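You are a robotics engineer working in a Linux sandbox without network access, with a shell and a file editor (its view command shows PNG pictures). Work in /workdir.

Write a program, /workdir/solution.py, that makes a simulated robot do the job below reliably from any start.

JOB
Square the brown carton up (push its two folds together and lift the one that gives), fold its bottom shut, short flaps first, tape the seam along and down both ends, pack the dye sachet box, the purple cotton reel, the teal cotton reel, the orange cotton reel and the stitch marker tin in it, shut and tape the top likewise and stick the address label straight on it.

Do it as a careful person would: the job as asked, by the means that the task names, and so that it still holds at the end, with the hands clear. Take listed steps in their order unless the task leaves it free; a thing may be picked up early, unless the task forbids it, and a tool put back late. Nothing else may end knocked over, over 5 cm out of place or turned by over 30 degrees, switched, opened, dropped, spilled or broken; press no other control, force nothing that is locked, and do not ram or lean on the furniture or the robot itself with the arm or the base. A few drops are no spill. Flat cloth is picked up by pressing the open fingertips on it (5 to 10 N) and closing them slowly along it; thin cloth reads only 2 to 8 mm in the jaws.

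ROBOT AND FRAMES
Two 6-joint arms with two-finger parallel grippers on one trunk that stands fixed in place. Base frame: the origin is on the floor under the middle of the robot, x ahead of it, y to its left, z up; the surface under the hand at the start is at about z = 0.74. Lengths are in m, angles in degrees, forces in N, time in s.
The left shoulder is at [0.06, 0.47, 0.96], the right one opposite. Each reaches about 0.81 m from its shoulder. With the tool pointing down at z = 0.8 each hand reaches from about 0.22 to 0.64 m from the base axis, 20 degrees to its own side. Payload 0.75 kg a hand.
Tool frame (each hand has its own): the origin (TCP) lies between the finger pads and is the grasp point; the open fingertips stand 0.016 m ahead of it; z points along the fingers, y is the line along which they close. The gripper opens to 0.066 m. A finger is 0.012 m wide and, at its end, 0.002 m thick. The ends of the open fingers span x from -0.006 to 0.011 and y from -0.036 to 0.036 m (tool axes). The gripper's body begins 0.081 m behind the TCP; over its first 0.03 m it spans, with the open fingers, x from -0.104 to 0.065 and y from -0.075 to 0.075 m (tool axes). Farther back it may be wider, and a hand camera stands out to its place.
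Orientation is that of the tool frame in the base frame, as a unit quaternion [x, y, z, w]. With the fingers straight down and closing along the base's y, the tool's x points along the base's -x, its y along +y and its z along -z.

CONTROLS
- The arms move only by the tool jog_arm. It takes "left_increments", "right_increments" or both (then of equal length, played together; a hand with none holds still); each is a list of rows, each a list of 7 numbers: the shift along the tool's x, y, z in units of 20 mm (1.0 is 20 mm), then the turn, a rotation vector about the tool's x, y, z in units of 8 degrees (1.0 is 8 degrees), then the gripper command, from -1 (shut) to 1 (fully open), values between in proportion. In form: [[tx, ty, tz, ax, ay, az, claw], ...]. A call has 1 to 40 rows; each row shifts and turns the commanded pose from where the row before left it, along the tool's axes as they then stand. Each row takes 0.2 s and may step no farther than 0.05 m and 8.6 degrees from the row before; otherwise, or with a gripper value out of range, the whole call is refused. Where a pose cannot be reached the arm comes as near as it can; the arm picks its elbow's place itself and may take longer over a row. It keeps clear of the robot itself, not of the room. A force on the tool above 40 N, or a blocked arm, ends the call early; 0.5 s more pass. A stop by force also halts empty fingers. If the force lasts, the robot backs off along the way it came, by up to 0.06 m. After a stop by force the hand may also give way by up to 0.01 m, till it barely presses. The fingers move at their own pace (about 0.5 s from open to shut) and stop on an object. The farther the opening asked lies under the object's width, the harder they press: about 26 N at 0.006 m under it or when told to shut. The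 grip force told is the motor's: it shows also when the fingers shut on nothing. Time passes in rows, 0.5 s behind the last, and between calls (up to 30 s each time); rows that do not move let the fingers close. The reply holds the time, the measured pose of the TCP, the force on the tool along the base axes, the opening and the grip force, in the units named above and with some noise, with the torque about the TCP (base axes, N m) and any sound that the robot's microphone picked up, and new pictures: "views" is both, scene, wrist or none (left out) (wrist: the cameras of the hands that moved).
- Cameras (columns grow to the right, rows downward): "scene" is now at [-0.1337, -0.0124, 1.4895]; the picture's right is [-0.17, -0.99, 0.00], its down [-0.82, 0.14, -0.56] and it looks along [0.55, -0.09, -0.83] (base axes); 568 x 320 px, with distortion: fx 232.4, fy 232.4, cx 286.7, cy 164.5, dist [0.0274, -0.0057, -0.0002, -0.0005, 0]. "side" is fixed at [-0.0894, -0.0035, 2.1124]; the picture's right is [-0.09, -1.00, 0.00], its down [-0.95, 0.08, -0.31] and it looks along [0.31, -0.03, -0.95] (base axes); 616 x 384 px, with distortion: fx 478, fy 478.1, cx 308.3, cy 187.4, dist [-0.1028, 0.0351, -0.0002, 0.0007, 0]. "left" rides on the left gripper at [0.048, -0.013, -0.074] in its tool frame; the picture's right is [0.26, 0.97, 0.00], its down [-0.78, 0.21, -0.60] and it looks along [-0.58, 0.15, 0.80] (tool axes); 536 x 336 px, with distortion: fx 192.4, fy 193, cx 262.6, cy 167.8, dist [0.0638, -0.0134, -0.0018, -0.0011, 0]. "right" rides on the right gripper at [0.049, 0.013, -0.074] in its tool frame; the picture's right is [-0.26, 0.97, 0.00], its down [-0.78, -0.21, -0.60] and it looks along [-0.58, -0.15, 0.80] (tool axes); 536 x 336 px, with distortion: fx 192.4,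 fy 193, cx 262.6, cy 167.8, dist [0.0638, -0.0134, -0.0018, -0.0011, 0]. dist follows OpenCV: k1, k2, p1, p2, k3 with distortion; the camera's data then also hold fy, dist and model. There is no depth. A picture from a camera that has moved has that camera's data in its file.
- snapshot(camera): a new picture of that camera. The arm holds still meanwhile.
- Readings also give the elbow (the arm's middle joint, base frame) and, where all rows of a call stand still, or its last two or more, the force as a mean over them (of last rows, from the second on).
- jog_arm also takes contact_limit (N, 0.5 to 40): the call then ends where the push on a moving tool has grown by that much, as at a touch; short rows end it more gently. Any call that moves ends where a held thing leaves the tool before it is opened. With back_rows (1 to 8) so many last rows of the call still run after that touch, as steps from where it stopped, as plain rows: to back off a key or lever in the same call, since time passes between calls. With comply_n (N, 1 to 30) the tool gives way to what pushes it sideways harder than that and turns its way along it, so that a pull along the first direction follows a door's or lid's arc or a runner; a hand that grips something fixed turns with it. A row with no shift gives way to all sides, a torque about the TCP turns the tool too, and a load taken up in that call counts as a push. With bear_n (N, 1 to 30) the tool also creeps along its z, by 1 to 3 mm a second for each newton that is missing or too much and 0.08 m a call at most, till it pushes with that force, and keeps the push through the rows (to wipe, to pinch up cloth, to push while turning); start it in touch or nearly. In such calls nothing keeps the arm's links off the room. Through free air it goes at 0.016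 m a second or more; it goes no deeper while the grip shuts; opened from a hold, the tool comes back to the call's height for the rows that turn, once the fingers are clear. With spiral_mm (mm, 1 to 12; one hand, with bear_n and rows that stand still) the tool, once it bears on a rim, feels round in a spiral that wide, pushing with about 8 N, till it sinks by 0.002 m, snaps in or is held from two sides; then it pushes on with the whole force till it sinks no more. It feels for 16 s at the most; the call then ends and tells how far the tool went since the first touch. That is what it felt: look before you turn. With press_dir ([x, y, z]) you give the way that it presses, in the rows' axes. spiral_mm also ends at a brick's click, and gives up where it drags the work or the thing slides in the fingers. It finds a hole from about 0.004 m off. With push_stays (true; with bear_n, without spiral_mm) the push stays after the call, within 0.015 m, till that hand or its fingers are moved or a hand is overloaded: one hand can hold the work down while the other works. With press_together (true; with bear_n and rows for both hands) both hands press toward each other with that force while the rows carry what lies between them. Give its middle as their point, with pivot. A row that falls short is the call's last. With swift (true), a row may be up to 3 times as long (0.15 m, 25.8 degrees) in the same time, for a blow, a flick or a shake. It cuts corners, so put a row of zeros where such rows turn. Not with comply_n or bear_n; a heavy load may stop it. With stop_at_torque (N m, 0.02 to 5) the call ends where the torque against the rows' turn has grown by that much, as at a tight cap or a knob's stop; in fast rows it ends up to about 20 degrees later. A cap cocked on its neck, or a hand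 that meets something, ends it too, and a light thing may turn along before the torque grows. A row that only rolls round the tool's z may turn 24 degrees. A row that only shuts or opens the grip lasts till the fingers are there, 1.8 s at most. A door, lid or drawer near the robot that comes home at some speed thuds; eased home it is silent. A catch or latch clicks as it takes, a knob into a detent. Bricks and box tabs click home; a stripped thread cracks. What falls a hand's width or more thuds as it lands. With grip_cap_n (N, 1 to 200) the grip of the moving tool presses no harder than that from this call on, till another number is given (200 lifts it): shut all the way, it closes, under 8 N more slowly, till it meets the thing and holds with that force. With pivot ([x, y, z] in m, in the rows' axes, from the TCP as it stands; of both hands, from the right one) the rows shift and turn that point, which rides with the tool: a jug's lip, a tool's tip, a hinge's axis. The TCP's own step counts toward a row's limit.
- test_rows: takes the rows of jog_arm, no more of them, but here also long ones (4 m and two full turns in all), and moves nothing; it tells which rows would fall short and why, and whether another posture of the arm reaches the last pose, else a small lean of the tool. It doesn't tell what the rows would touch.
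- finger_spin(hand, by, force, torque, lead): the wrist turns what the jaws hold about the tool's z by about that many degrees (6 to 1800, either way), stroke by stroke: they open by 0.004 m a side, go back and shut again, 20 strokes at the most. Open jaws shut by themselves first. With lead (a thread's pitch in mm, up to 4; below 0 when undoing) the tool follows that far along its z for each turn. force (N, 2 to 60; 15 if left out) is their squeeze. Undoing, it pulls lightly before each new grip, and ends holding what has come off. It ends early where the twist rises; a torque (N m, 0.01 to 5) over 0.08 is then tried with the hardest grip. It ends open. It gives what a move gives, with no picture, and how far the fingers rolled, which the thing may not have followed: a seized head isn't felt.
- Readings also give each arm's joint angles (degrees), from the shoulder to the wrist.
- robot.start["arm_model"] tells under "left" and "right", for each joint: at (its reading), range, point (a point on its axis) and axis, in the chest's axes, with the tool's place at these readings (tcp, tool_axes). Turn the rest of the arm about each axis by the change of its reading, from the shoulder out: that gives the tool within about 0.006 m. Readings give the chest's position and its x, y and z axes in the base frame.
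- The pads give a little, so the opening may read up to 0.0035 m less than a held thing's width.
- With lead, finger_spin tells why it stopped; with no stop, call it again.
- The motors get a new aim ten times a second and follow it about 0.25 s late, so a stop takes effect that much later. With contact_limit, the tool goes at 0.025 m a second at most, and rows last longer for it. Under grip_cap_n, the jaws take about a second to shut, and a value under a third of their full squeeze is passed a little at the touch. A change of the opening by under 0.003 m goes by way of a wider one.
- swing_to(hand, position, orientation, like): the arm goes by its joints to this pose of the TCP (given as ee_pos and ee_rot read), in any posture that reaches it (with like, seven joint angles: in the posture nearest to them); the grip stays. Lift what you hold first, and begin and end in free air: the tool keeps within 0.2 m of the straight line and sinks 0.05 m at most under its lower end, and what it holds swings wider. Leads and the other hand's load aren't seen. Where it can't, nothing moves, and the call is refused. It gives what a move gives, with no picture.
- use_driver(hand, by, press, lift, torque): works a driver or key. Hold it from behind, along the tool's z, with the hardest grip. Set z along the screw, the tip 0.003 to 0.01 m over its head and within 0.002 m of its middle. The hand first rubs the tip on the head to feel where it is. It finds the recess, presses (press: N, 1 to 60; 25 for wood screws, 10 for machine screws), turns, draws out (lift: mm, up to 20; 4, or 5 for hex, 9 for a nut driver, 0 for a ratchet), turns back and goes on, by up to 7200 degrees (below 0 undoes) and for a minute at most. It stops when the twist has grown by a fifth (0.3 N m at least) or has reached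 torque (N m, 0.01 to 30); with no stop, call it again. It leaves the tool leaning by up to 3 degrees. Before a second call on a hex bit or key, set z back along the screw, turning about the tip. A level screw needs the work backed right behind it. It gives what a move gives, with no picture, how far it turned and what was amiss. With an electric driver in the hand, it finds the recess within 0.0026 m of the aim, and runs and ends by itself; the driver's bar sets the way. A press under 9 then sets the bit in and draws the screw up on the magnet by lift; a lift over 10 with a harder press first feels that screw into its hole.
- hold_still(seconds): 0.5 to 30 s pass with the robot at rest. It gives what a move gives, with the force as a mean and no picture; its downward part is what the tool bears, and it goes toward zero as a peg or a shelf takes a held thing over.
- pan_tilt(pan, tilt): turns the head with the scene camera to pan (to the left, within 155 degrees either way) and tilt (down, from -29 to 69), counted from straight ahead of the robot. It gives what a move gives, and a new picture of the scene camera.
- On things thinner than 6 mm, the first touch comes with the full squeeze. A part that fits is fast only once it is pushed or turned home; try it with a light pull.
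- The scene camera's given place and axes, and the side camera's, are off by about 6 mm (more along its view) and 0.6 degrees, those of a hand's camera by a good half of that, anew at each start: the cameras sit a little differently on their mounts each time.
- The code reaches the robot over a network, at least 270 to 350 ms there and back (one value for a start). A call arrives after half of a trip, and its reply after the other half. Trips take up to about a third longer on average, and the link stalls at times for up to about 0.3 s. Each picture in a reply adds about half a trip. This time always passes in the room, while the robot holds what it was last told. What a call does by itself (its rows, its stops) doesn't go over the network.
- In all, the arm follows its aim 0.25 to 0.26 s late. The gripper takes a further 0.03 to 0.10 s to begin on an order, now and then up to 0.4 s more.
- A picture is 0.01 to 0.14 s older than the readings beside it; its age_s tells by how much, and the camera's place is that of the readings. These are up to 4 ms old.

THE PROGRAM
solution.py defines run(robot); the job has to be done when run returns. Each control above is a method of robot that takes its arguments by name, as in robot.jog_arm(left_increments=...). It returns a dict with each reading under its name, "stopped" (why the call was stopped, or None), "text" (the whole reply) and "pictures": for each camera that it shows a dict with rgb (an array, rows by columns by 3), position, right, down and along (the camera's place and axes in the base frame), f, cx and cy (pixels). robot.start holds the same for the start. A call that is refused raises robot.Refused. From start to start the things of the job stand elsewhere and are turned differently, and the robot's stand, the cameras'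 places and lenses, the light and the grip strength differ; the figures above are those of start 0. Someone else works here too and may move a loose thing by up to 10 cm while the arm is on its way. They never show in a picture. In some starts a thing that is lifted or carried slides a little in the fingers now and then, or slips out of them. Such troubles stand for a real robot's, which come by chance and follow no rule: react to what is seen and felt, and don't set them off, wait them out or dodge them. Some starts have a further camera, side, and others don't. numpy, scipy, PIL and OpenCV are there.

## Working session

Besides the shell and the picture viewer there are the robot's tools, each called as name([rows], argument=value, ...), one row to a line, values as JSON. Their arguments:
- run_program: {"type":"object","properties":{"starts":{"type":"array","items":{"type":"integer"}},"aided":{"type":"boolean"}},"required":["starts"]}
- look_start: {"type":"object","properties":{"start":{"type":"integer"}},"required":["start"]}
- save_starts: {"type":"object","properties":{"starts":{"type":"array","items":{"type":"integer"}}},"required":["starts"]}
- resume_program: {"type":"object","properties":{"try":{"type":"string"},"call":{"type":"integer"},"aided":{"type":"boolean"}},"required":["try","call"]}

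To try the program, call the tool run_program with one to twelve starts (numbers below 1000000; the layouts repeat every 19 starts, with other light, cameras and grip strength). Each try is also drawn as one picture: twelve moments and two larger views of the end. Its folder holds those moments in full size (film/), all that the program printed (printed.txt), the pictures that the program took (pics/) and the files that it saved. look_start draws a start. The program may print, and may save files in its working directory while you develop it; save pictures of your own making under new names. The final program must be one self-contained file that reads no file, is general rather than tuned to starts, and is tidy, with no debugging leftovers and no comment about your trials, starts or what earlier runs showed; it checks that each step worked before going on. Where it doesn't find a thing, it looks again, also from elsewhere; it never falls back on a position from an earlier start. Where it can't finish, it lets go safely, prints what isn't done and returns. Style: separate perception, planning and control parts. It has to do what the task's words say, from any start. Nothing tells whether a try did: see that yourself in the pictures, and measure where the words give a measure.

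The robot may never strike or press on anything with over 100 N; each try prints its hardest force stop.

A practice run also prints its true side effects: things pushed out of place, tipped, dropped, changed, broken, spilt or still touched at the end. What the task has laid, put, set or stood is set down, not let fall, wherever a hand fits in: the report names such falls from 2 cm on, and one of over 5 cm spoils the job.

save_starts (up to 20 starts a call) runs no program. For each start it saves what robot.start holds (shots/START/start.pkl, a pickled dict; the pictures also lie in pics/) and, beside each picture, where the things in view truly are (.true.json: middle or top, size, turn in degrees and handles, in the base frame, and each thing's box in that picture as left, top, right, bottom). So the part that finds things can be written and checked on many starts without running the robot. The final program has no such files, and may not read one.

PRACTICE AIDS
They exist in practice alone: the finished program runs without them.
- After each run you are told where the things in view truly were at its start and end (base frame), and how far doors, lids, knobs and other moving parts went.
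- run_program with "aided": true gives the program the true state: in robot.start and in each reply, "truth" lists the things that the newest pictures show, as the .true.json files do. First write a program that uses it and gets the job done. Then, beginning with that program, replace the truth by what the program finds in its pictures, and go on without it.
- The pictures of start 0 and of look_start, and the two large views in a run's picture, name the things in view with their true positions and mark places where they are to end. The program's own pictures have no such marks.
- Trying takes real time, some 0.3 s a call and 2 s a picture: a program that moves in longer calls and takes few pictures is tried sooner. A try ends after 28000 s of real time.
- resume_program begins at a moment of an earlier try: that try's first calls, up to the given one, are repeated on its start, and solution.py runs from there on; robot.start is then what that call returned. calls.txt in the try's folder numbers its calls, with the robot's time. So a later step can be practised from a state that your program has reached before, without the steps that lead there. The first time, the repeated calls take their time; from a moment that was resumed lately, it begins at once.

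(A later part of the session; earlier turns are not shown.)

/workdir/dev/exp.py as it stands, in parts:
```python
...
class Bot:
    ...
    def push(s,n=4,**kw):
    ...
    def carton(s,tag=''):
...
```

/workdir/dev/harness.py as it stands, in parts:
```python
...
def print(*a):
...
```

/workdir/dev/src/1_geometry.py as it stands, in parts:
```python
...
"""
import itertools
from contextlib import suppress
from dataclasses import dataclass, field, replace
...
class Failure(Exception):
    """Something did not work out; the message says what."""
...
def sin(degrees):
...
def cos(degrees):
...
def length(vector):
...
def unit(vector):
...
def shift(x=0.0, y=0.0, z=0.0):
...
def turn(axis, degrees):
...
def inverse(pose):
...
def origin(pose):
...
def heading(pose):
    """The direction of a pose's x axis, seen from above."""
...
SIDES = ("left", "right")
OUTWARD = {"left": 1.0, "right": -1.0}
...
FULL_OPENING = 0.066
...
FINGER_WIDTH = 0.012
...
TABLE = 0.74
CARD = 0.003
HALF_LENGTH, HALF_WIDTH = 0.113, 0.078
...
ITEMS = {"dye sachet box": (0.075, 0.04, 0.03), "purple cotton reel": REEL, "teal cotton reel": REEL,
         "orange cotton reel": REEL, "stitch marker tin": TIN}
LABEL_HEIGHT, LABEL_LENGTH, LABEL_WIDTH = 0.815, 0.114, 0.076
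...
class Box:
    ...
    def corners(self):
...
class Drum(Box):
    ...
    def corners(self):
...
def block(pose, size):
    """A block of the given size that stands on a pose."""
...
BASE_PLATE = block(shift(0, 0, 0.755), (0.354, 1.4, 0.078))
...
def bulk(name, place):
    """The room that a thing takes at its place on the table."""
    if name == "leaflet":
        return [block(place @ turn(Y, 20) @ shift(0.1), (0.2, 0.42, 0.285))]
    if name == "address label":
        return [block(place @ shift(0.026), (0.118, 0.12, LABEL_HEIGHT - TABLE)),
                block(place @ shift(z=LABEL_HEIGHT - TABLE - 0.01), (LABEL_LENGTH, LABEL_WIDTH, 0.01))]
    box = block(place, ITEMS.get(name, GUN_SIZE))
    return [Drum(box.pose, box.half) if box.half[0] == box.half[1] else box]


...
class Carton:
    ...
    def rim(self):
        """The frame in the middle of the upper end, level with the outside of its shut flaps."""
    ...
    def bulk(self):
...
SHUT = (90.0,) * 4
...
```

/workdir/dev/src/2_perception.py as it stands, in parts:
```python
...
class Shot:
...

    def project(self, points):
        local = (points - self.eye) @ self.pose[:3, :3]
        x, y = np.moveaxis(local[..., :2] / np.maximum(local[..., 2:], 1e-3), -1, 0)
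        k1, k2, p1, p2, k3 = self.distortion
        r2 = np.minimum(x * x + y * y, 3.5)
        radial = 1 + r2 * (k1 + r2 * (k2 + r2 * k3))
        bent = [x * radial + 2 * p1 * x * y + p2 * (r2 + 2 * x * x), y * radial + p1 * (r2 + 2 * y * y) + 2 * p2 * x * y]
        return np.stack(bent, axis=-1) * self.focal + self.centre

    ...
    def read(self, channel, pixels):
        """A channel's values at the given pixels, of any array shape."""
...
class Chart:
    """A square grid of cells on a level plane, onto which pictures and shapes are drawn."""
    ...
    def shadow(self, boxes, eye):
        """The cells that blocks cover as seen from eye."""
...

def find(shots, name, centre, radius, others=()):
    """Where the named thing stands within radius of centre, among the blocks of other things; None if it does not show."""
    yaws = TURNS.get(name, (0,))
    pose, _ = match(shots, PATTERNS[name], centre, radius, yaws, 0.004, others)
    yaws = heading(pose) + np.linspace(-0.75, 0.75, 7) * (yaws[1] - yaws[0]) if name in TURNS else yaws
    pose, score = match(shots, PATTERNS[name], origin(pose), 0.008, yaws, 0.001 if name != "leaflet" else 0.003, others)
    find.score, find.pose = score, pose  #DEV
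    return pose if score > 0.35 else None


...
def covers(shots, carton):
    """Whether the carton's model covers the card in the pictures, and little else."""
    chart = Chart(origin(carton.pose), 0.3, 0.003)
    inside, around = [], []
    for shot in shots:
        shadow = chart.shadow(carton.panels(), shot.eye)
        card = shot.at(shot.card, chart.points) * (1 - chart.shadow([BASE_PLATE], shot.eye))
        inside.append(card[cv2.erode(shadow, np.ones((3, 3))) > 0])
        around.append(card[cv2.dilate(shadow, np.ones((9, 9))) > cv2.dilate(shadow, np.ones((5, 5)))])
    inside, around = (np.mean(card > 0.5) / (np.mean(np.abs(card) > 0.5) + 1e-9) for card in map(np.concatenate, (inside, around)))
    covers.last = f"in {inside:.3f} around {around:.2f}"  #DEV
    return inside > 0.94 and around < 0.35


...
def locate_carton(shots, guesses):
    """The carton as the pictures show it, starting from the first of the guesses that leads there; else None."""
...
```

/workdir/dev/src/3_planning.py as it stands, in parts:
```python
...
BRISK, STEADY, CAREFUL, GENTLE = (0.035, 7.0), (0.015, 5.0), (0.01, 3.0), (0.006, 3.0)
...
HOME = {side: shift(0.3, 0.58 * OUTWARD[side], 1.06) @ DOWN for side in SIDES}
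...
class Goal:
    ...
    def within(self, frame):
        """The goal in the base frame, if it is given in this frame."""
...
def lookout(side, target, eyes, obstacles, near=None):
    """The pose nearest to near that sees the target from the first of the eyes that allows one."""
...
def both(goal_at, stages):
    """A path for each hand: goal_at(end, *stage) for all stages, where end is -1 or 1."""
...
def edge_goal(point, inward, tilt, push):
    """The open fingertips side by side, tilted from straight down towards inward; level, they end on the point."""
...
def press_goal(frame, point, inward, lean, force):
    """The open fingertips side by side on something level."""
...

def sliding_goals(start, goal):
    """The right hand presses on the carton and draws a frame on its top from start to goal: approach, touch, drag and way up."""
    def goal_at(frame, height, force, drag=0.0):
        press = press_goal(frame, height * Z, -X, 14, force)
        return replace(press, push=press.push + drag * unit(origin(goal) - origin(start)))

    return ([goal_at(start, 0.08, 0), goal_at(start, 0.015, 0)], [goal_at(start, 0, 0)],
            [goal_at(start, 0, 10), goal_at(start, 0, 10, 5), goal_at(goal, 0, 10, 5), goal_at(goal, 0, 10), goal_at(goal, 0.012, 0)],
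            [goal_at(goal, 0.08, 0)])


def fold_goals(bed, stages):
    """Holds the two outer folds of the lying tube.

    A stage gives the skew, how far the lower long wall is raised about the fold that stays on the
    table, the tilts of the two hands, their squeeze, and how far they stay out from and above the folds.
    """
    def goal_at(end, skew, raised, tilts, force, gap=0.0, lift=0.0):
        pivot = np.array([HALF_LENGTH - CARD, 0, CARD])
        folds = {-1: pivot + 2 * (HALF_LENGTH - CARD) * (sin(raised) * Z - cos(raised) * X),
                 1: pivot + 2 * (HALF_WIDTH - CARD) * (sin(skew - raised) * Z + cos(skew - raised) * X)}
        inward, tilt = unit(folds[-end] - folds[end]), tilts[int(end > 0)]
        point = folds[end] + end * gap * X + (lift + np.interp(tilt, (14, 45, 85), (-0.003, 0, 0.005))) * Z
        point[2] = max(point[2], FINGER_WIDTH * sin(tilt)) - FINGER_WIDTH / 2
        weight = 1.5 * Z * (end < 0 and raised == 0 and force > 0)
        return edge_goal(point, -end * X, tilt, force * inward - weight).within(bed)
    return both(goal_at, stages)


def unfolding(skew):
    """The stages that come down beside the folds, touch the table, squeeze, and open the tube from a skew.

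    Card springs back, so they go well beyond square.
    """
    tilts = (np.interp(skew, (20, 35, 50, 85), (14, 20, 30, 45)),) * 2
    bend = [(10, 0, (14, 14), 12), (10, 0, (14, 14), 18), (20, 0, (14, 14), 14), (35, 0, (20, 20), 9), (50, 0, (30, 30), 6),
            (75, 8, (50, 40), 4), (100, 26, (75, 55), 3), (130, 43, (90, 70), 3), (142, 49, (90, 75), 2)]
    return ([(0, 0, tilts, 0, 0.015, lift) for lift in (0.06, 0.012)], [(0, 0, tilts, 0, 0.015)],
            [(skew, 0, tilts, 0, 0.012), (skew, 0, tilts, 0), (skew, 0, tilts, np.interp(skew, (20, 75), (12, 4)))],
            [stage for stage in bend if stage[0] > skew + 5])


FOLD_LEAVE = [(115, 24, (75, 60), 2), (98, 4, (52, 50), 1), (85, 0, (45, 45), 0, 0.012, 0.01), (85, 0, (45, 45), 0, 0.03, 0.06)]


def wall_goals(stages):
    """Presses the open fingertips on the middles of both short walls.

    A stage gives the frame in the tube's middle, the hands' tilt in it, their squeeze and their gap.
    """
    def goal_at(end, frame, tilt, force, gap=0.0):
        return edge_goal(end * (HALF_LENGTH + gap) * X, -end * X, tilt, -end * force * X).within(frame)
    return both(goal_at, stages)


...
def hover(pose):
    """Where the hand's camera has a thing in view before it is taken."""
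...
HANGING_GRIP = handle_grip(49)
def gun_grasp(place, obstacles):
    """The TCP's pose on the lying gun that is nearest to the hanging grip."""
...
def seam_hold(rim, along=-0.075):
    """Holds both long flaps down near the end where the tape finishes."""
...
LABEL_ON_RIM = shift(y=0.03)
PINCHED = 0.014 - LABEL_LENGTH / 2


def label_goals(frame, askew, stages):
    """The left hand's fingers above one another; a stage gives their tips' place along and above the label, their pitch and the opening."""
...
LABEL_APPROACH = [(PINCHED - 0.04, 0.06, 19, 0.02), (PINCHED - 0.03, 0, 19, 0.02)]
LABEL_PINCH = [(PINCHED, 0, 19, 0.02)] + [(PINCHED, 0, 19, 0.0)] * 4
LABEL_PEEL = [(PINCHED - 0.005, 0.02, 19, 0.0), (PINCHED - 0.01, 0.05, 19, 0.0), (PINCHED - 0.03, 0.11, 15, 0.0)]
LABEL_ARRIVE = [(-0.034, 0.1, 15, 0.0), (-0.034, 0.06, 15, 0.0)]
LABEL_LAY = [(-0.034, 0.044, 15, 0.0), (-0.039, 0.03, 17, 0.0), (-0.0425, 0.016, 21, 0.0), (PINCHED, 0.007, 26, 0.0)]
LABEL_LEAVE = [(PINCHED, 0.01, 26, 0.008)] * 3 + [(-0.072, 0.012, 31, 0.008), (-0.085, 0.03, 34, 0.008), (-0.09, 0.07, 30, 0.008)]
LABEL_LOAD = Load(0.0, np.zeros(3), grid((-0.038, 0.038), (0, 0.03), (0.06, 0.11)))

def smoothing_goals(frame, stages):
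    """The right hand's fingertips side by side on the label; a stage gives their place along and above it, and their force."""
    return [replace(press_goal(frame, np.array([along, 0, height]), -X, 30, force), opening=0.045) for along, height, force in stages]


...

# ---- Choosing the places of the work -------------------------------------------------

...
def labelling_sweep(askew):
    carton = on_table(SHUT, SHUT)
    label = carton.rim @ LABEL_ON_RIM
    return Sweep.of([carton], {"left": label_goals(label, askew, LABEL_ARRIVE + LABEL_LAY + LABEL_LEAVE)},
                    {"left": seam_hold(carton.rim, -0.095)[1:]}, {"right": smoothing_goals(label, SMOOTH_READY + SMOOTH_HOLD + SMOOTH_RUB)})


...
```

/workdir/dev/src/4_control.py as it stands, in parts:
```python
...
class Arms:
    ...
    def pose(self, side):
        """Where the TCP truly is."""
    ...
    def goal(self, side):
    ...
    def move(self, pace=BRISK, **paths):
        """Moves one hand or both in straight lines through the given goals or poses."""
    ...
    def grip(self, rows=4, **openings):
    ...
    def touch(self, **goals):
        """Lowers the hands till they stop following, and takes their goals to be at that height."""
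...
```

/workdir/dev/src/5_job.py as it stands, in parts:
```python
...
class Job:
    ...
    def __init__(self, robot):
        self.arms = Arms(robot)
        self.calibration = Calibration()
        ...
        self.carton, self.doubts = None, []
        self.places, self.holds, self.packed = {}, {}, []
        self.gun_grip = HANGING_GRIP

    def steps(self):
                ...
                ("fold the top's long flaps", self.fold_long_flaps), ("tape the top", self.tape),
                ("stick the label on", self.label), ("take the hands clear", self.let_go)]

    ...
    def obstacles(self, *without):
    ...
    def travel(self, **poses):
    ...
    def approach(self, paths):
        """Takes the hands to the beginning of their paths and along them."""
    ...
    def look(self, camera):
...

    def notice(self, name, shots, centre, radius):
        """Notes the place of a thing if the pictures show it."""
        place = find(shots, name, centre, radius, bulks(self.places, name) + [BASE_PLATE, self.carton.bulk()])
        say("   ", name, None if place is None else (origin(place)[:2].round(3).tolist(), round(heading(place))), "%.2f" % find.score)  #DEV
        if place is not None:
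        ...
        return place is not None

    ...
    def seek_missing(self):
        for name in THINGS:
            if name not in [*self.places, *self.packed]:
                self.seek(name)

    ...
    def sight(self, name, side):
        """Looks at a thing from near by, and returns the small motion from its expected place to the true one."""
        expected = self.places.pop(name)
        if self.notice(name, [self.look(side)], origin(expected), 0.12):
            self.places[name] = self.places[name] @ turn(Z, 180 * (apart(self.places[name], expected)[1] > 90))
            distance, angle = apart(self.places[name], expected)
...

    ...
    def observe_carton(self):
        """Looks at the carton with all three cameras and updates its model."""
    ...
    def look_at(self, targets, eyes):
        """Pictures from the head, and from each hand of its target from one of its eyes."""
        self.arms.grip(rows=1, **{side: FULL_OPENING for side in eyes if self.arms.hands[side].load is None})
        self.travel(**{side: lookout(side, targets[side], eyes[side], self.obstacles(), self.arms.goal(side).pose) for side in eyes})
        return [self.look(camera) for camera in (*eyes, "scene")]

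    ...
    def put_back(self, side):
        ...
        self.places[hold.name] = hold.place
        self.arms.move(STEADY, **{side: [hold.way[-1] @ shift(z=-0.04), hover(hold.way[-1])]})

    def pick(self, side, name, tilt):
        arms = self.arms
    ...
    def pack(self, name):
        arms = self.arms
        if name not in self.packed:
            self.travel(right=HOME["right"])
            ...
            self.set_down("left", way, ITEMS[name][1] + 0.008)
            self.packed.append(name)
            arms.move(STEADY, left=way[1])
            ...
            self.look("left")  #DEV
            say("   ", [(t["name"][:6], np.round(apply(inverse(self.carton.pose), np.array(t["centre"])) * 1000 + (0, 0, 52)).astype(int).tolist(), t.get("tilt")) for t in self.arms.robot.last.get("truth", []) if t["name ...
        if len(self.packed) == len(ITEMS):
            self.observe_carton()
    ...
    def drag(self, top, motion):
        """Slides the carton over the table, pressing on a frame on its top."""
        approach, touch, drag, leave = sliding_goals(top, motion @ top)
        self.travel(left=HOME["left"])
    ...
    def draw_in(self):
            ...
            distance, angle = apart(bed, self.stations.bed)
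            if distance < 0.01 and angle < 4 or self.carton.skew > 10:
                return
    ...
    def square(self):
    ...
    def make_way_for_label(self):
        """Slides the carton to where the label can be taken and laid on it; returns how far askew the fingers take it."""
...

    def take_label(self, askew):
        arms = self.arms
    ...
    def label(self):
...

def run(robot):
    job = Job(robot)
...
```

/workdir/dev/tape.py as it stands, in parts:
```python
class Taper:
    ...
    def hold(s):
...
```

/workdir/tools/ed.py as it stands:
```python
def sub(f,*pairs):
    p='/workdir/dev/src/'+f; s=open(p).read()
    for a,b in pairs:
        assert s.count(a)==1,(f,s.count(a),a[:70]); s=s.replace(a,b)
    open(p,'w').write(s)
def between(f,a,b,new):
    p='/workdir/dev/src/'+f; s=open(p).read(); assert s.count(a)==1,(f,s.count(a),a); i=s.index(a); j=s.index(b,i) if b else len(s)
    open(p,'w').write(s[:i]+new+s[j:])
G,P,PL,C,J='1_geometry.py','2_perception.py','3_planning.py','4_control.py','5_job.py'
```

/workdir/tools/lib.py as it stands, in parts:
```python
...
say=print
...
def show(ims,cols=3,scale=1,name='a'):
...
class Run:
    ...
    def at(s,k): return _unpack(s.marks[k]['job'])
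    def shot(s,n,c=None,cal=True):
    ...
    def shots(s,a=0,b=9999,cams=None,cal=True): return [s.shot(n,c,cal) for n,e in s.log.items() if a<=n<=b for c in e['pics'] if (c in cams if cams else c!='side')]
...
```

```bash
cd /workdir; python3 tools/v.py 072 68 999 left,right 16 | cut -c1-170 | sed 's/np.float64//g'
```

```text
68 t140 extra:2424 jog_ | l [0.436 0.088 0.757] e[-1  0  0] r0.3 | r [ 0.438 -0.334  0.757] e[ 0 -2  0] r0.2
69 t140 extra:2424 jog_ | l [0.437 0.087 0.758] e[-1  0  1] r0.3 | r [ 0.437 -0.334  0.756] e[ 0 -2 -1] r0.2
70 t142 extra:2424 jog_ | l [0.437 0.087 0.76 ] e[-1  0  3] r0.2 | r [ 0.437 -0.334  0.758] e[ 0 -2  1] r0.2
      touch l -0.2 r -2.2
71 t146 extra:2425 jog_ | l [0.435 0.067 0.758] e[-2 -5  1] r0.2 F[-4 19  2] T0.32 | r [ 0.437 -0.311  0.781] e[-1  3  1] r0.3 F[  0 -15  -6] T0.25
(20, 0, (14, 14), 14)
72 t147 extra:2429 jog_ | l [0.435 0.067 0.758] e[-2 -6  1] r0.1 F[ 1 12  1] T0.38 | r [ 0.438 -0.306  0.806] e[0 2 1] r0.3 F[  0 -11  -6] T0.13
     [0.441, -0.047, 0.742] -90.0 0 19.4
(35, 0, (20, 20), 9)
75 t151 extra:2429 jog_ | l [0.436 0.07  0.758] e[-2 -4  0] r0.4 F[11 -4 -8] T0.38 | r [ 0.438 -0.288  0.842] e[0 3 2] r0.2 F[ 0 -6 -3] T0.25
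     [0.441, -0.046, 0.742] -90.0 0 34.6
(42.5, 0.0, ((25.0), (25.0)), 7.5)
78 t153 extra:2429 jog_ | l [0.436 0.072 0.758] e[-2 -3  1] r0.4 F[11 -5 -9] T0.32 | r [ 0.44  -0.276  0.858] e[2 4 3] r0.5 F[ 4 -4 -2] T0.24
     [0.441, -0.046, 0.743] -90.0 1 43.1
(50, 0, (30, 30), 6)
81 t156 extra:2429 jog_ | l [0.437 0.073 0.758] e[-1 -3  2] r0.5 F[10 -5 -9] T0.24 | r [ 0.44  -0.264  0.871] e[2 3 3] r0.5 F[ 4 -2 -4] T0.22
     [0.442, -0.046, 0.744] -90.0 1 51.0
(62.5, 4.0, ((40.0), (35.0)), 5.0)
84 t159 extra:2429 jog_ | l [0.437 0.074 0.77 ] e[-1 -4  4] r0.5 F[ 9 -4 -9] T0.39 | r [ 0.439 -0.248  0.882] e[1 1 2] r0.1 F[ 2 -3 -4] T0.22
     [0.442, -0.047, 0.751] -90.0 5 63.2
(75, 8, (50, 40), 4)
87 t161 extra:2429 jog_ | l [0.438 0.074 0.784] e[ 1 -3  4] r0.6 F[ 8 -2 -7] T0.35 | r [ 0.439 -0.229  0.892] e[1 1 3] r0.4 F[-5 -4  2] T0.19
     [0.443, -0.047, 0.758] -91.0 9 75.2
(87.5, 17.0, ((62.5), (47.5)), 3.5)
90 t164 extra:2429 jog_ | l [0.436 0.067 0.814] e[-2 -3  3] r0.3 F[ 8 -3 -8] T0.36 | r [ 0.44  -0.222  0.894] e[2 1 3] r0.6 F[ 2 -2  7] T0.20
     [0.442, -0.05, 0.775] -90.0 18 87.6
```

View /workdir/view/a.png

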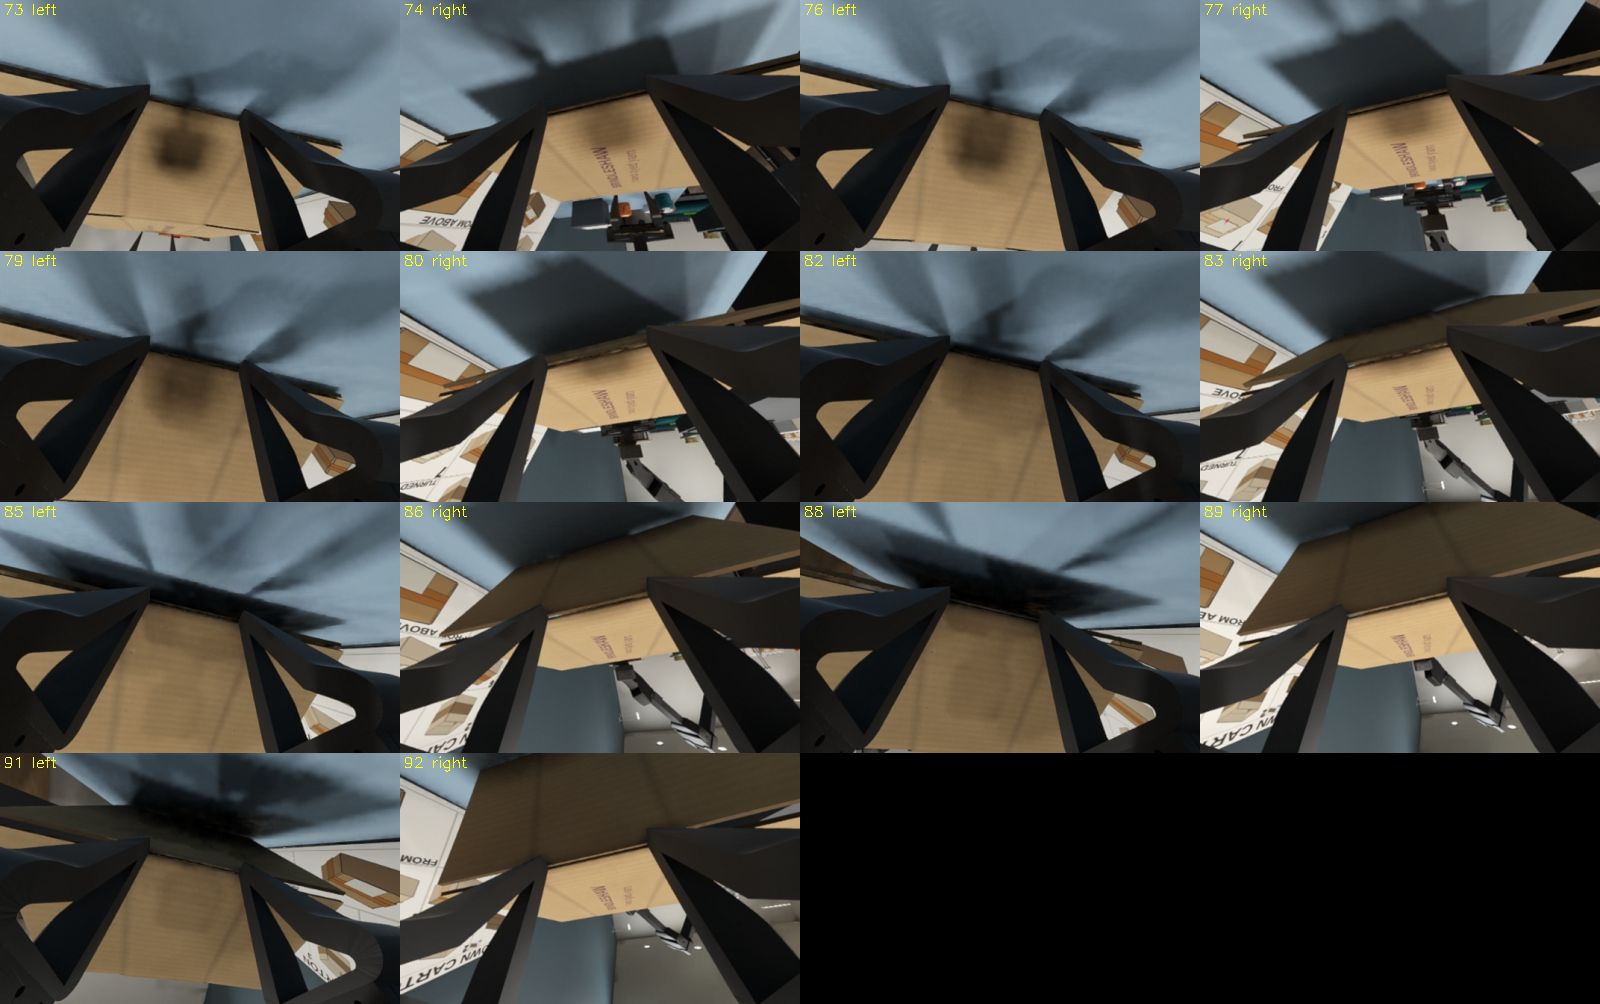

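```bash
cd /workdir; python3 tools/v.py 071_start3 189 200 | cut -c1-190; python3 tools/v.py 071_start3 510 535 | cut -c1-190
```

```text
191 t419 approach:1888 jog_ | l [0.309 0.187 1.025] e[0 0 0] r0.4 o0.0580 | r [ 0.325 -0.181  1.024] e[1 2 0] r0.2 o0.0577
192 t420 approach:1889 jog_ | l [0.308 0.186 0.975] e[-1 -1  0] r0.2 o0.0580 | r [ 0.324 -0.182  0.975] e[1 1 1] r0.5 o0.0577
      before in 0.999 around 0.03
194 t425 fold_short_flaps:2177 jog_ | l [0.313 0.107 0.913] e[ 1 -2  5] r1.1 o0.0580 | r [ 0.326 -0.104  0.913] e[5 1 5] r1.1 o0.0577
195 t428 fold_short_flaps:2178 jog_ | l [0.313 0.109 0.911] e[ 1 -1  4] r0.6 o0.0114 | r [ 0.324 -0.107  0.909] e[ 4 -1  1] r1.2 o0.0099
    TEXT stopped in row 5 (left hand): the held thing left the tool; the commanded pose is now the measured one
196 t430 fold_short_flaps:2178 swin | l [0.313 0.107 0.912] e[ 1 -2  1] r0.6 o0.0133
    TEXT stopped (left hand): the held thing left the tool; the commanded pose is now the measured one
197 t431 fold_short_flaps:2178 swin | r [ 0.326 -0.108  0.909] e[ 2 -1  0] r0.5 o0.0109
PRINT Trying again: stopped in row 5 (left hand): the held thing left the tool.
   @ <lambda>:1852 fold_short_flaps:2178 move:1720
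198 t433 let_go:1901 jog_ | l [0.314 0.107 0.913] e[ 1 -2  1] r0.5 o0.0499
199 t434 let_go:1901 jog_ | r [ 0.325 -0.107  0.909] e[1 0 1] r0.2 o0.0499
200 t437 let_go:1904 jog_ | l [0.31  0.109 1.006] e[0 1 0] r0.5 o0.0499
EXC Failure the carton is not to be seen as it should be @ take_stock:1952 observe_carton:2019
513 t1182 approach:1888 jog_ | l [0.373 0.033 0.876] e[ 1  1 -5] r0.5 o0.0200
514 t1184 approach:1889 jog_ | l [0.383 0.032 0.819] e[ 1  1 -2] r0.5 o0.0200
516 t1191 take_label:2283 jog_ | l [0.383 0.032 0.93 ] e[1 0 0] r0.5 o0.0003
519 t1198 approach:1888 jog_ | r [ 0.475 -0.209  0.93 ] e[ 0  3 -1] r0.2 o0.0447
520 t1199 approach:1889 jog_ | r [ 0.475 -0.209  0.93 ] e[ 0  3 -1] r0.2 o0.0447
521 t1200 approach:1890 jog_ | r [ 0.476 -0.215  0.934] e[ 1 -3  4] r0.6 o0.0447
522 t1202 approach:1890 jog_ | r [ 0.473 -0.212  0.928] e[-2  0 -2] r0.6 o0.0447
523 t1203 approach:1890 jog_ | r [ 0.478 -0.212  0.933] e[2 1 2] r0.4 o0.0447
525 t1206 approach:1888 jog_ | l [ 0.336 -0.118  0.948] e[-2 -1  0] r0.6 o0.0003
526 t1208 approach:1889 jog_ | l [ 0.335 -0.116  0.907] e[-3  1 -1] r0.5 o0.0003
527 t1209 approach:1890 jog_ | l [ 0.339 -0.117  0.908] e[1 0 0] r0.1 o0.0003
531 t1213 label:2296 jog_ | l [ 0.334 -0.116  0.86 ] e[ 3 -3  2] r1.2 o0.0003
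532 t1218 label:2297 jog_ | r [ 0.402 -0.161  0.864] e[1 1 3] r0.7 F[-6 -5 24] T0.12 o0.0439
533 t1223 label:2298 jog_ | l [ 0.294 -0.089  0.925] e[ 1 -3  3] r0.7 o0.0086
EXC Failure the carton is not to be seen as it should be @ take_stock:1952 observe_carton:2019
```

```bash
cd /workdir; cat > /tmp/s.py <<'E'
exec(open('/workdir/tools/lib.py').read())
R=Run('071_start3')
for n in range(512,550):
    e=R.log[n]; T={t['name']:t for t in e['r'].get('truth',[])}
    if e['pics']: print(n,e['where'][0],list(e['pics']),[(k[:12],T[k].get('centre') or T[k].get('top'),T[k]['yaw'],T[k].get('tilt')) for k in ('brown carton inside','address label') if k in T])
print(R.job.carton.pose[:2,3])
show([s.rgb for s in R.shots(512,548)][:9],3,0.9)
E
python3 /tmp/s.py; python3 tools/v.py 071_start3 534 544 | cut -c1-190
```

```text
515 look:1913 ['left'] [('brown carton', [0.351, -0.171, 0.748], -34.0, None), ('address labe', [0.462, 0.03, 0.815], -90.0, 0)]
517 look:1913 ['left'] [('brown carton', [0.351, -0.171, 0.748], -34.0, None), ('address labe', [0.429, 0.032, 0.905], -90.0, 30)]
528 look:1913 ['left'] [('brown carton', [0.351, -0.171, 0.748], -34.0, None), ('address labe', [0.376, -0.147, 0.883], -124.0, 30)]
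529 look:1913 ['right'] [('brown carton', [0.351, -0.171, 0.748], -34.0, None), ('address labe', [0.376, -0.147, 0.883], -124.0, 30)]
530 look:1913 ['scene'] [('brown carton', [0.351, -0.171, 0.748], -34.0, None), ('address labe', [0.376, -0.147, 0.883], -124.0, 30)]
534 look:1913 ['right'] [('brown carton', [0.352, -0.173, 0.748], -34.0, None), ('address labe', [0.374, -0.147, 0.846], -124.0, 1)]
544 look:1913 ['left'] [('brown carton', [0.4, -0.209, 0.748], -37.0, None), ('address labe', [0.423, -0.185, 0.845], -127.0, 1)]
545 look:1913 ['right'] [('brown carton', [0.4, -0.209, 0.748], -37.0, None), ('address labe', [0.423, -0.185, 0.845], -127.0, 1)]
546 look:1913 ['scene'] [('brown carton', [0.4, -0.209, 0.748], -37.0, None), ('address labe', [0.423, -0.185, 0.845], -127.0, 1)]
549 look:1913 ['left'] [('brown carton', [0.4, -0.209, 0.748], -37.0, None), ('address labe', [0.423, -0.185, 0.845], -127.0, 1)]
[ 0.3605 -0.1714]
536 t1234 approach:1888 jog_ | l [ 0.272 -0.111  0.958] e[ 0  1 -2] r0.1
537 t1235 approach:1889 jog_ | l [ 0.273 -0.111  0.917] e[ 0  1 -3] r0.5
538 t1237 approach:1890 jog_ | l [ 0.271 -0.112  0.917] e[-1  0 -2] r0.4
539 t1239 label:2303 jog_ | l [ 0.269 -0.106  0.859] e[-3  5 -1] r1.6 F[-9 16 28] T1.27
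540 t1248 label:2304 jog_ | r [ 0.438 -0.185  0.877] e[ 6 -1  1] r0.6 o0.0447
541 t1250 label:2305 jog_ | l [ 0.269 -0.112  0.925] e[-3 -1  5] r0.6 | r [ 0.478 -0.213  0.93 ] e[3 0 0] r0.3 o0.0447
542 t1252 look_at:2023 jog_ | l [ 0.27  -0.113  0.926] e[-3 -1  7] r0.7 | r [ 0.479 -0.213  0.931] e[4 0 0] r0.3
      confirm in 0.784 around 0.12 287 0.99
      confirm in 0.784 around 0.12 286 0.99
EXC Failure the carton is not to be seen as it should be @ take_stock:1952 observe_carton:2019
```

View /workdir/view/a.png

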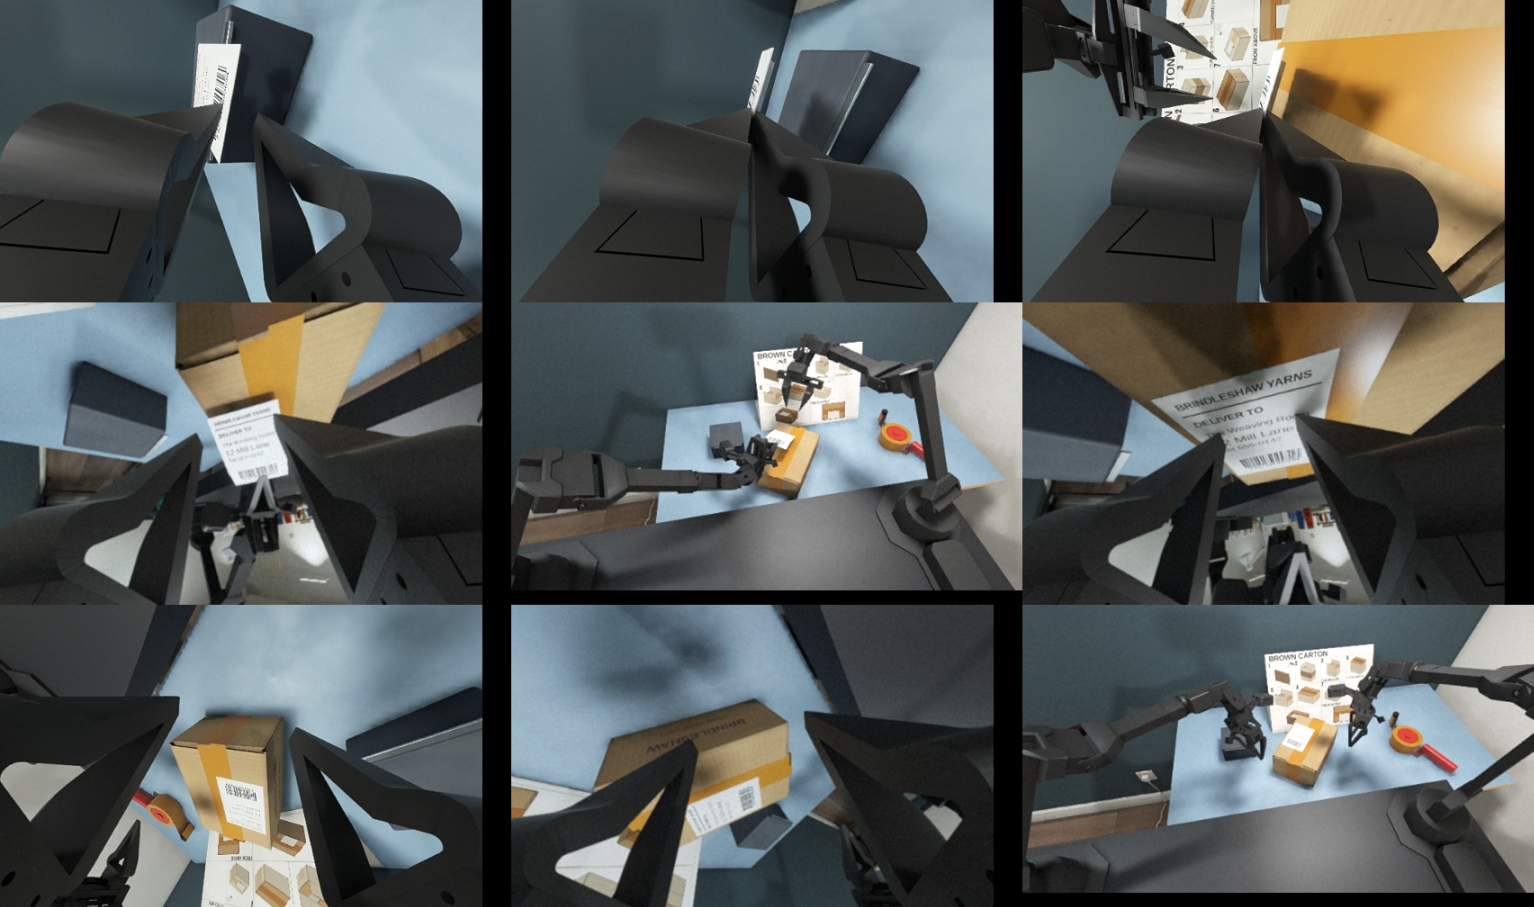

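```bash
cd /workdir; cat > /tmp/s.py <<'E'
exec(open('/workdir/tools/lib.py').read())
for r in ('071_start3','071_start10','068_start15'):
    R=Run(r); last=None
    for n,e in R.log.items():
        T={t['name']:t for t in e['r'].get('truth',[])}; g=T.get('red tape gun')
        if g and e['pics'] and g['centre'][2]<0.775 and (g['centre'],g['yaw'])!=last: last=(g['centre'],g['yaw']); print(r,n,g['centre'],g['yaw'],g['tilt'])
    J=R.at(1); p=J.places['tape gun']; G=inverse(p)@gun_grasp(p,J.obstacles('tape gun')); print('slant %.0f askew %.0f'%(np.degrees(np.arccos(-G[2,2])),np.degrees(np.arctan2(-G[0,1],-G[1,1]*-1))), G[:3,1])
E
python3 /tmp/s.py; grep -n "put_back\|set_down\|take:\|take_gun" runs/071_start3/log.txt | sed -n '/t5[0-9][0-9]\|t6[0-9][0-9]/p' | cut -c1-150
```

```text
071_start3 4 [0.371, -0.656, 0.769] 10.0 0
071_start3 348 [0.369, -0.643, 0.769] 20.0 0
slant 44 askew -170 [ 0.1736 -0.9848  0.    ]
071_start10 4 [0.421, -0.606, 0.769] 10.0 0
071_start10 293 [0.424, -0.605, 0.769] 9.0 0
slant 44 askew -180 [ 0. -1.  0.]
068_start15 4 [0.471, -0.456, 0.769] 10.0 0
068_start15 211 [0.474, -0.457, 0.769] 10.0 0
068_start15 265 [0.479, -0.459, 0.769] 10.0 0
slant 44 askew -180 [ 0. -1.  0.]
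192:236 t530 take_gun:2212 jog_ | r [ 0.32  -0.681  0.78 ] e[ 0  1 -1] r0.6
193:237 t532 take_gun:2213 jog_ | r [ 0.32  -0.682  0.761] e[0 0 0] r0.4
194:238 t534 take:2036 jog_ | r [ 0.32  -0.684  0.761] e[ 0 -2  0] r0.7 o0.0218
195:239 t538 take:2042 jog_ | r [ 0.32  -0.683  0.931] e[ 0 -1  0] r0.5 o0.0218
222:267 t623 set_down:2048 jog_ | r [ 0.32  -0.682  0.774] e[0 1 1] r0.3 o0.0218
223:268 t625 set_down:2050 jog_ | r [ 0.318 -0.681  0.763] e[-1  1  2] r0.5 o0.0218
224:269 t628 set_down:2053 jog_ | r [ 0.318 -0.681  0.763] e[-1  1  2] r0.4
225:270 t630 put_back:2060 jog_ | r [ 0.247 -0.707  0.841] e[-1  1  1] r0.2
```

```bash
cd /workdir; python3 - <<'E'
exec(open('tools/ed.py').read())
between(PL,"def fold_goals(bed, stages):","def wall_goals",'''def fold_goals(bed, stages):
    """Holds the two outer folds of the lying tube.

    A stage gives the skew, how far the lower long wall is raised about the fold that stays on the
    table, the left hand's tilt, the squeeze, and how far the hands stay out from and above the folds.
    The right hand stays nearly upright, or its fold would slide up the fingers.
    """
    def goal_at(end, skew, raised, tilt, force, gap=0.0, lift=0.0):
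        pivot = np.array([HALF_LENGTH - CARD, 0, CARD])
        folds = {-1: pivot + 2 * (HALF_LENGTH - CARD) * (sin(raised) * Z - cos(raised) * X),
                 1: pivot + 2 * (HALF_WIDTH - CARD) * (sin(skew - raised) * Z + cos(skew - raised) * X)}
        if end > 0:
            tilt, above = np.interp(skew, (50, 135), (14, 25)), np.interp(skew, (20, 50), (-0.003, -0.005))
        else:
            above = np.interp(tilt, (45, 85), (0, 0.005))
        point = folds[end] + end * gap * X + (lift + above) * Z
        point[2] = max(point[2], FINGER_WIDTH * sin(tilt) + lift) - FINGER_WIDTH / 2
        weight = 1.5 * Z * (end < 0 and raised == 0 and force > 0)
        return edge_goal(point, -end * X, tilt, force * unit(folds[-end] - folds[end]) - weight).within(bed)
    return both(goal_at, stages)


def unfolding(skew):
    """The stages that come down beside the folds, touch the table, squeeze, and open the tube from a skew.

    Card springs back, so they go well beyond square.
    """
    tilt = np.interp(skew, (20, 35, 50, 85), (14, 20, 30, 45))
    bend = [(10, 0, 14, 12), (10, 0, 14, 19), (20, 0, 14, 14), (35, 0, 20, 9), (50, 0, 30, 6),
            (75, 8, 50, 4), (100, 26, 75, 3), (130, 43, 90, 3), (139, 47, 90, 2)]
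    return ([(0, 0, tilt, 0, 0.015, lift) for lift in (0.06, 0.009)], [(0, 0, tilt, 0, 0.015)],
            [(skew, 0, tilt, 0, 0.012), (skew, 0, tilt, 0), (skew, 0, tilt, np.interp(skew, (20, 75), (12, 4)))],
            [stage for stage in bend if stage[0] > skew + 5])


FOLD_LEAVE = [(115, 24, 75, 2), (98, 4, 52, 1), (85, 0, 45, 0, 0.012, 0.01), (85, 0, 45, 0, 0.03, 0.06)]


''')
sub(PL,('''def sliding_goals(start, goal):
    """The right hand presses on the carton and draws a frame on its top from start to goal: approach, touch, drag and way up."""''',
'''def sliding_goals(start, goal, above):
    """The right hand comes from above, presses on the carton and draws a frame on its top from start to goal.

    Returns the goals of the approach, the touch, the drag and the way up.
    """'''),("goal_at(start, 0.08, 0)","goal_at(start, above, 0)"),("goal_at(goal, 0.08, 0)","goal_at(goal, above, 0)"))
between(PL,"def smoothing_goals(frame, stages):","# ---- Choosing the places",'''def held_label(frame, stage):
    """Where the label hangs while the hand is at a stage."""
    along, height, pitch, _ = stage
    return frame @ shift(along, 0, height) @ turn(Y, pitch + LABEL_DROOP) @ shift(-PINCHED)


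def smoothing_goals(side, frame, stages):
    """A hand's fingertips side by side on the label; a stage gives their place towards the hand's end, their height and their force."""
    end, lean = -OUTWARD[side], {"left": 45, "right": 36}[side]
    return [replace(press_goal(frame, np.array([end * along, 0, height]), -end * X, lean, force), opening=0.045)
            for along, height, force in stages]


SMOOTH_READY = [(0.11, 0.07, 0)]
SMOOTH_DOWN = [(0.018, 0.06, 0), (0.018, 0.012, 0)]
SMOOTH_TOUCH, SMOOTH_HOLD = [(0.018, 0, 0)], [(0.018, 0, 18)]
SMOOTH_RUB = [(0.018, 0, 6), (0.059, 0, 6), (0.059, 0.012, 0), (0.018, 0.012, 0)]


''')
sub(PL,("PINCHED = 0.014 - LABEL_LENGTH / 2\n","PINCHED = 0.014 - LABEL_LENGTH / 2\nLABEL_DROOP = 15\n"),
('''                    {"left": seam_hold(carton.rim, -0.095)[1:]}, {"right": smoothing_goals(label, SMOOTH_READY + SMOOTH_HOLD + SMOOTH_RUB)})''',
'''                    {"left": smoothing_goals("left", label, SMOOTH_DOWN + SMOOTH_RUB)},
                    {"right": smoothing_goals("right", label, SMOOTH_READY + SMOOTH_DOWN + SMOOTH_RUB)})'''))
sub(G,('''    if name == "address label":
        return [block(place @ shift(0.026), (0.118, 0.12, LABEL_HEIGHT - TABLE)),
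                block(place @ shift(z=LABEL_HEIGHT - TABLE - 0.01), (LABEL_LENGTH, LABEL_WIDTH, 0.01))]
''','''    if name == "label feeder":
        return [block(place @ shift(0.026), (0.118, 0.12, LABEL_HEIGHT - TABLE))]
    if name == "address label":
        return bulk("label feeder", place) + [block(place @ shift(z=LABEL_HEIGHT - TABLE - 0.01), (LABEL_LENGTH, LABEL_WIDTH, 0.01))]
'''))
sub(P,('''    def project(self, points):''','''    def moved(self, motion):
        """The picture as if camera and scene had made a motion together."""
        twin = copy.copy(self)
        twin.hues, twin.pose = self.hues, motion @ self.pose
        return twin

    def project(self, points):'''),
('''def find(shots, name, centre, radius, others=()):''','''def find(shots, name, centre, radius, others=(), least=0.35):'''),
('''    return pose if score > 0.35 else None
''','''    return pose if score > least else None


def find_label(shots, frame):
    """The label's pose in a frame near which and in whose plane it is expected; None if it does not show."""
    place = find([shot.moved(shift(z=LABEL_HEIGHT) @ inverse(frame)) for shot in shots], "address label", (0, 0), 0.03)
    return None if place is None else shift(z=-TABLE) @ place
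'''),
('''    """Whether the carton's model covers the card in the pictures, and little else."""
    chart = Chart(origin(carton.pose), 0.3, 0.003)
''','''    """Whether the carton's model covers the card in the pictures, and little else.

    The top of the upright carton does not count, since other things may show there.
    """
    chart = Chart(origin(carton.pose), 0.3, 0.003)
    ignored = [BASE_PLATE] + [block(carton.rim, (0.2, 0.145, 0))] * (carton.lower == SHUT)
'''),("chart.shadow([BASE_PLATE], shot.eye)","chart.shadow(ignored, shot.eye)"))
sub(G,("import itertools\n","import copy\nimport itertools\n"))
sub(J,('''("stick the label on", self.label), ("take the hands clear", self.let_go)]''','''("take the label", self.take_label), ("stick the label on", self.lay_label),
                ("smooth the label", self.smooth_label), ("take the hands clear", self.let_go)]'''),
('''        self.places, self.holds, self.packed = {}, {}, []
        self.gun_grip = HANGING_GRIP
''','''        self.places, self.holds, self.used = {}, {}, []
        self.gun_grip, self.label_askew = HANGING_GRIP, 0.0
'''),("[*self.places, *self.packed]","[*self.places, *self.used]"),
('''    def notice(self, name, shots, centre, radius):''','''    def notice(self, name, shots, centre, radius, **threshold):'''),
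("self.carton.bulk()])\n        say(","self.carton.bulk()], **threshold)\n        say("),
('''        expected = self.places.pop(name)
        if self.notice(name, [self.look(side)], origin(expected), 0.12):
''','''        expected, shots = self.places.pop(name), [self.look(side)]
        if self.notice(name, shots, origin(expected), 0.12) or self.notice(name, shots, origin(expected), 0.01, least=0.2):
'''),
('''        """Pictures from the head, and from each hand of its target from one of its eyes."""
        self.arms.grip(rows=1, **{side: FULL_OPENING for side in eyes if self.arms.hands[side].load is None})
''','''        """Pictures from the head, and from each free hand of its target from one of its eyes."""
        eyes = {side: eyes[side] for side in SIDES if self.arms.hands[side].load is None}
        self.arms.grip(rows=1, **{side: FULL_OPENING for side in eyes})
'''),
('''hover(hold.way[-1])]})
''','''hover(hold.way[-1])]})
        self.notice(hold.name, [self.look(side)], origin(hold.place), 0.03)
'''),
("if name not in self.packed:","if name not in self.used:"),("self.packed.append(name)","self.used.append(name)"),("in self.packed[-1:]","in self.used[-1:]"),("len(self.packed) == len(ITEMS)","len(self.used) == len(ITEMS)"),
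("sliding_goals(top, motion @ top)","sliding_goals(top, motion @ top, self.carton.corners()[:, 2].max() + 0.07 - top[2, 3])"),
('''            if distance < 0.01 and angle < 4 or self.carton.skew > 10:''','''            if max(distance / 0.01, angle / 4) < (1 if self.carton.skew < 30 else 3):'''),
)
between(J,"    def take_label(self, askew):","def run(robot):",'''    def take_label(self):
        arms = self.arms
        if "address label" in self.places:
            self.label_askew = self.make_way_for_label()
            middle = origin(self.places["address label"]) + (LABEL_HEIGHT - TABLE) * Z
            eyes = [middle + (-0.08, 0.02, up) for up in (0.17, 0.22)]
            self.travel(right=HOME["right"])
            self.travel(left=lookout("left", middle, eyes, self.obstacles(), arms.goal("left").pose))
            self.sight("address label", "left")
            frame = shift(z=LABEL_HEIGHT - TABLE) @ self.places["address label"]
            self.approach({"left": label_goals(frame, self.label_askew, LABEL_APPROACH)})
            arms.move(GENTLE, left=label_goals(frame, self.label_askew, LABEL_PINCH + LABEL_PEEL))
            arms.hands["left"].load = LABEL_LOAD
            self.places["label feeder"] = self.places.pop("address label")
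            self.used.append("address label")

    def lay_label(self):
        """The left hand lays the label down, and slides its glued finger out while the right one holds the label."""
        arms, frame = self.arms, self.carton.rim @ LABEL_ON_RIM
        self.take_label()
        self.approach({"right": smoothing_goals("right", frame, SMOOTH_READY)})
        self.approach({"left": label_goals(frame, self.label_askew, LABEL_ARRIVE)})
        error = find_label([self.look("right"), self.look("scene")], held_label(frame, LABEL_ARRIVE[-1]))
        say("   label in hand", error is not None and (origin(error), heading(error)), find.score)  #DEV
        if error is None:
            arms.hands["left"].load = None
            self.used.remove("address label")
            del self.places["label feeder"]
            raise Failure("the label is not in the fingers")
        aim = frame @ inverse(error) if abs(heading(error)) > 2.5 or length(origin(error)) > 0.008 else frame
        arms.move(GENTLE, left=label_goals(aim, self.label_askew, LABEL_LAY))
        self.hold_label("right")
        arms.move(GENTLE, left=label_goals(aim, self.label_askew, LABEL_LEAVE))
        arms.hands["left"].load = None

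    def hold_label(self, side):
        goals = partial(smoothing_goals, side, self.carton.rim @ LABEL_ON_RIM)
        self.arms.move(CAREFUL, **{side: goals(SMOOTH_DOWN)})
        self.arms.touch(**{side: goals(SMOOTH_TOUCH)})
        self.arms.move(GENTLE, **{side: goals(SMOOTH_HOLD)})

    def smooth_label(self):
        """Each hand rubs its half of the label outwards while the other one holds the carton."""
        arms, frame = self.arms, self.carton.rim @ LABEL_ON_RIM
        for side in ("right", "left"):
            if not arms.goal(side).push.any():
                self.approach({side: smoothing_goals(side, frame, SMOOTH_DOWN[:1])})
                self.hold_label(side)
        for side in SIDES:
            arms.move(GENTLE, **{side: smoothing_goals(side, frame, SMOOTH_RUB + SMOOTH_HOLD * (side == "left"))})
        arms.move(STEADY, **{side: smoothing_goals(side, frame, SMOOTH_DOWN[::-1]) for side in SIDES})
        self.observe_carton()
        error = find_label([self.look(camera) for camera in (*SIDES, "scene")], self.carton.rim @ LABEL_ON_RIM)
        say("   label", error is not None and (origin(error), heading(error)), find.score)  #DEV
        if error is None or abs(heading(error)) > 6:
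            print("The label does not lie straight on the carton.")


''')
E
cat > /tmp/s.py <<'E'
exec(open('/workdir/tools/lib.py').read())
R=Run('071_start3'); J=R.job; frame=J.carton.rim@LABEL_ON_RIM; H=held_label(frame,LABEL_ARRIVE[-1]); print(origin(H),heading(H))
for ns in ([529],[530],[529,530]):
    e=find_label([R.shot(n) for n in ns],H); print(ns,e is not None and (origin(e),heading(e)),find.score)
S=R.shots(544,546); c=locate_carton(S,[J.carton]); print(origin(c.pose),heading(c.pose))
for ss in ([S[0]],[S[1]],[S[2]],S):
    e=find_label(ss,c.rim@LABEL_ON_RIM); print(e is not None and (origin(e),heading(e)),find.score)
S=R.shots(490,505)[-3:]; print([s.n for s in S],find_label(S,J.carton.rim@LABEL_ON_RIM),find.score)
R=Run('071_start10'); print(covers(R.shots(cams=['scene'])[-1:],R.job.carton),covers.last)
E
python3 /tmp/s.py
```

```text
[ 0.38   -0.1483  0.8825] -33.99566769756994
[529] (array([-0.002,  0.006,  0.   ]), np.float64(4.5)) 0.7110054
[530] False 0.0
[529, 530] (array([-0.002,  0.006,  0.   ]), np.float64(4.5)) 0.7110054
      confirm in 0.995 around 0.12 287 0.99
[ 0.4095 -0.2099  0.792 ] -36.732384785583996
(array([0.   , 0.004, 0.   ]), np.float64(0.0)) 0.5956664
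(array([0.   , 0.004, 0.   ]), np.float64(-6.000000000000001)) 0.54369247
(array([0.   , 0.002, 0.   ]), np.float64(3.0000000000000004)) 0.38993883
(array([0.   , 0.004, 0.   ]), np.float64(-1.5000000000000002)) 0.59361356
[492, 497, 505] None 0.11501765
True in 0.985 around 0.00
```

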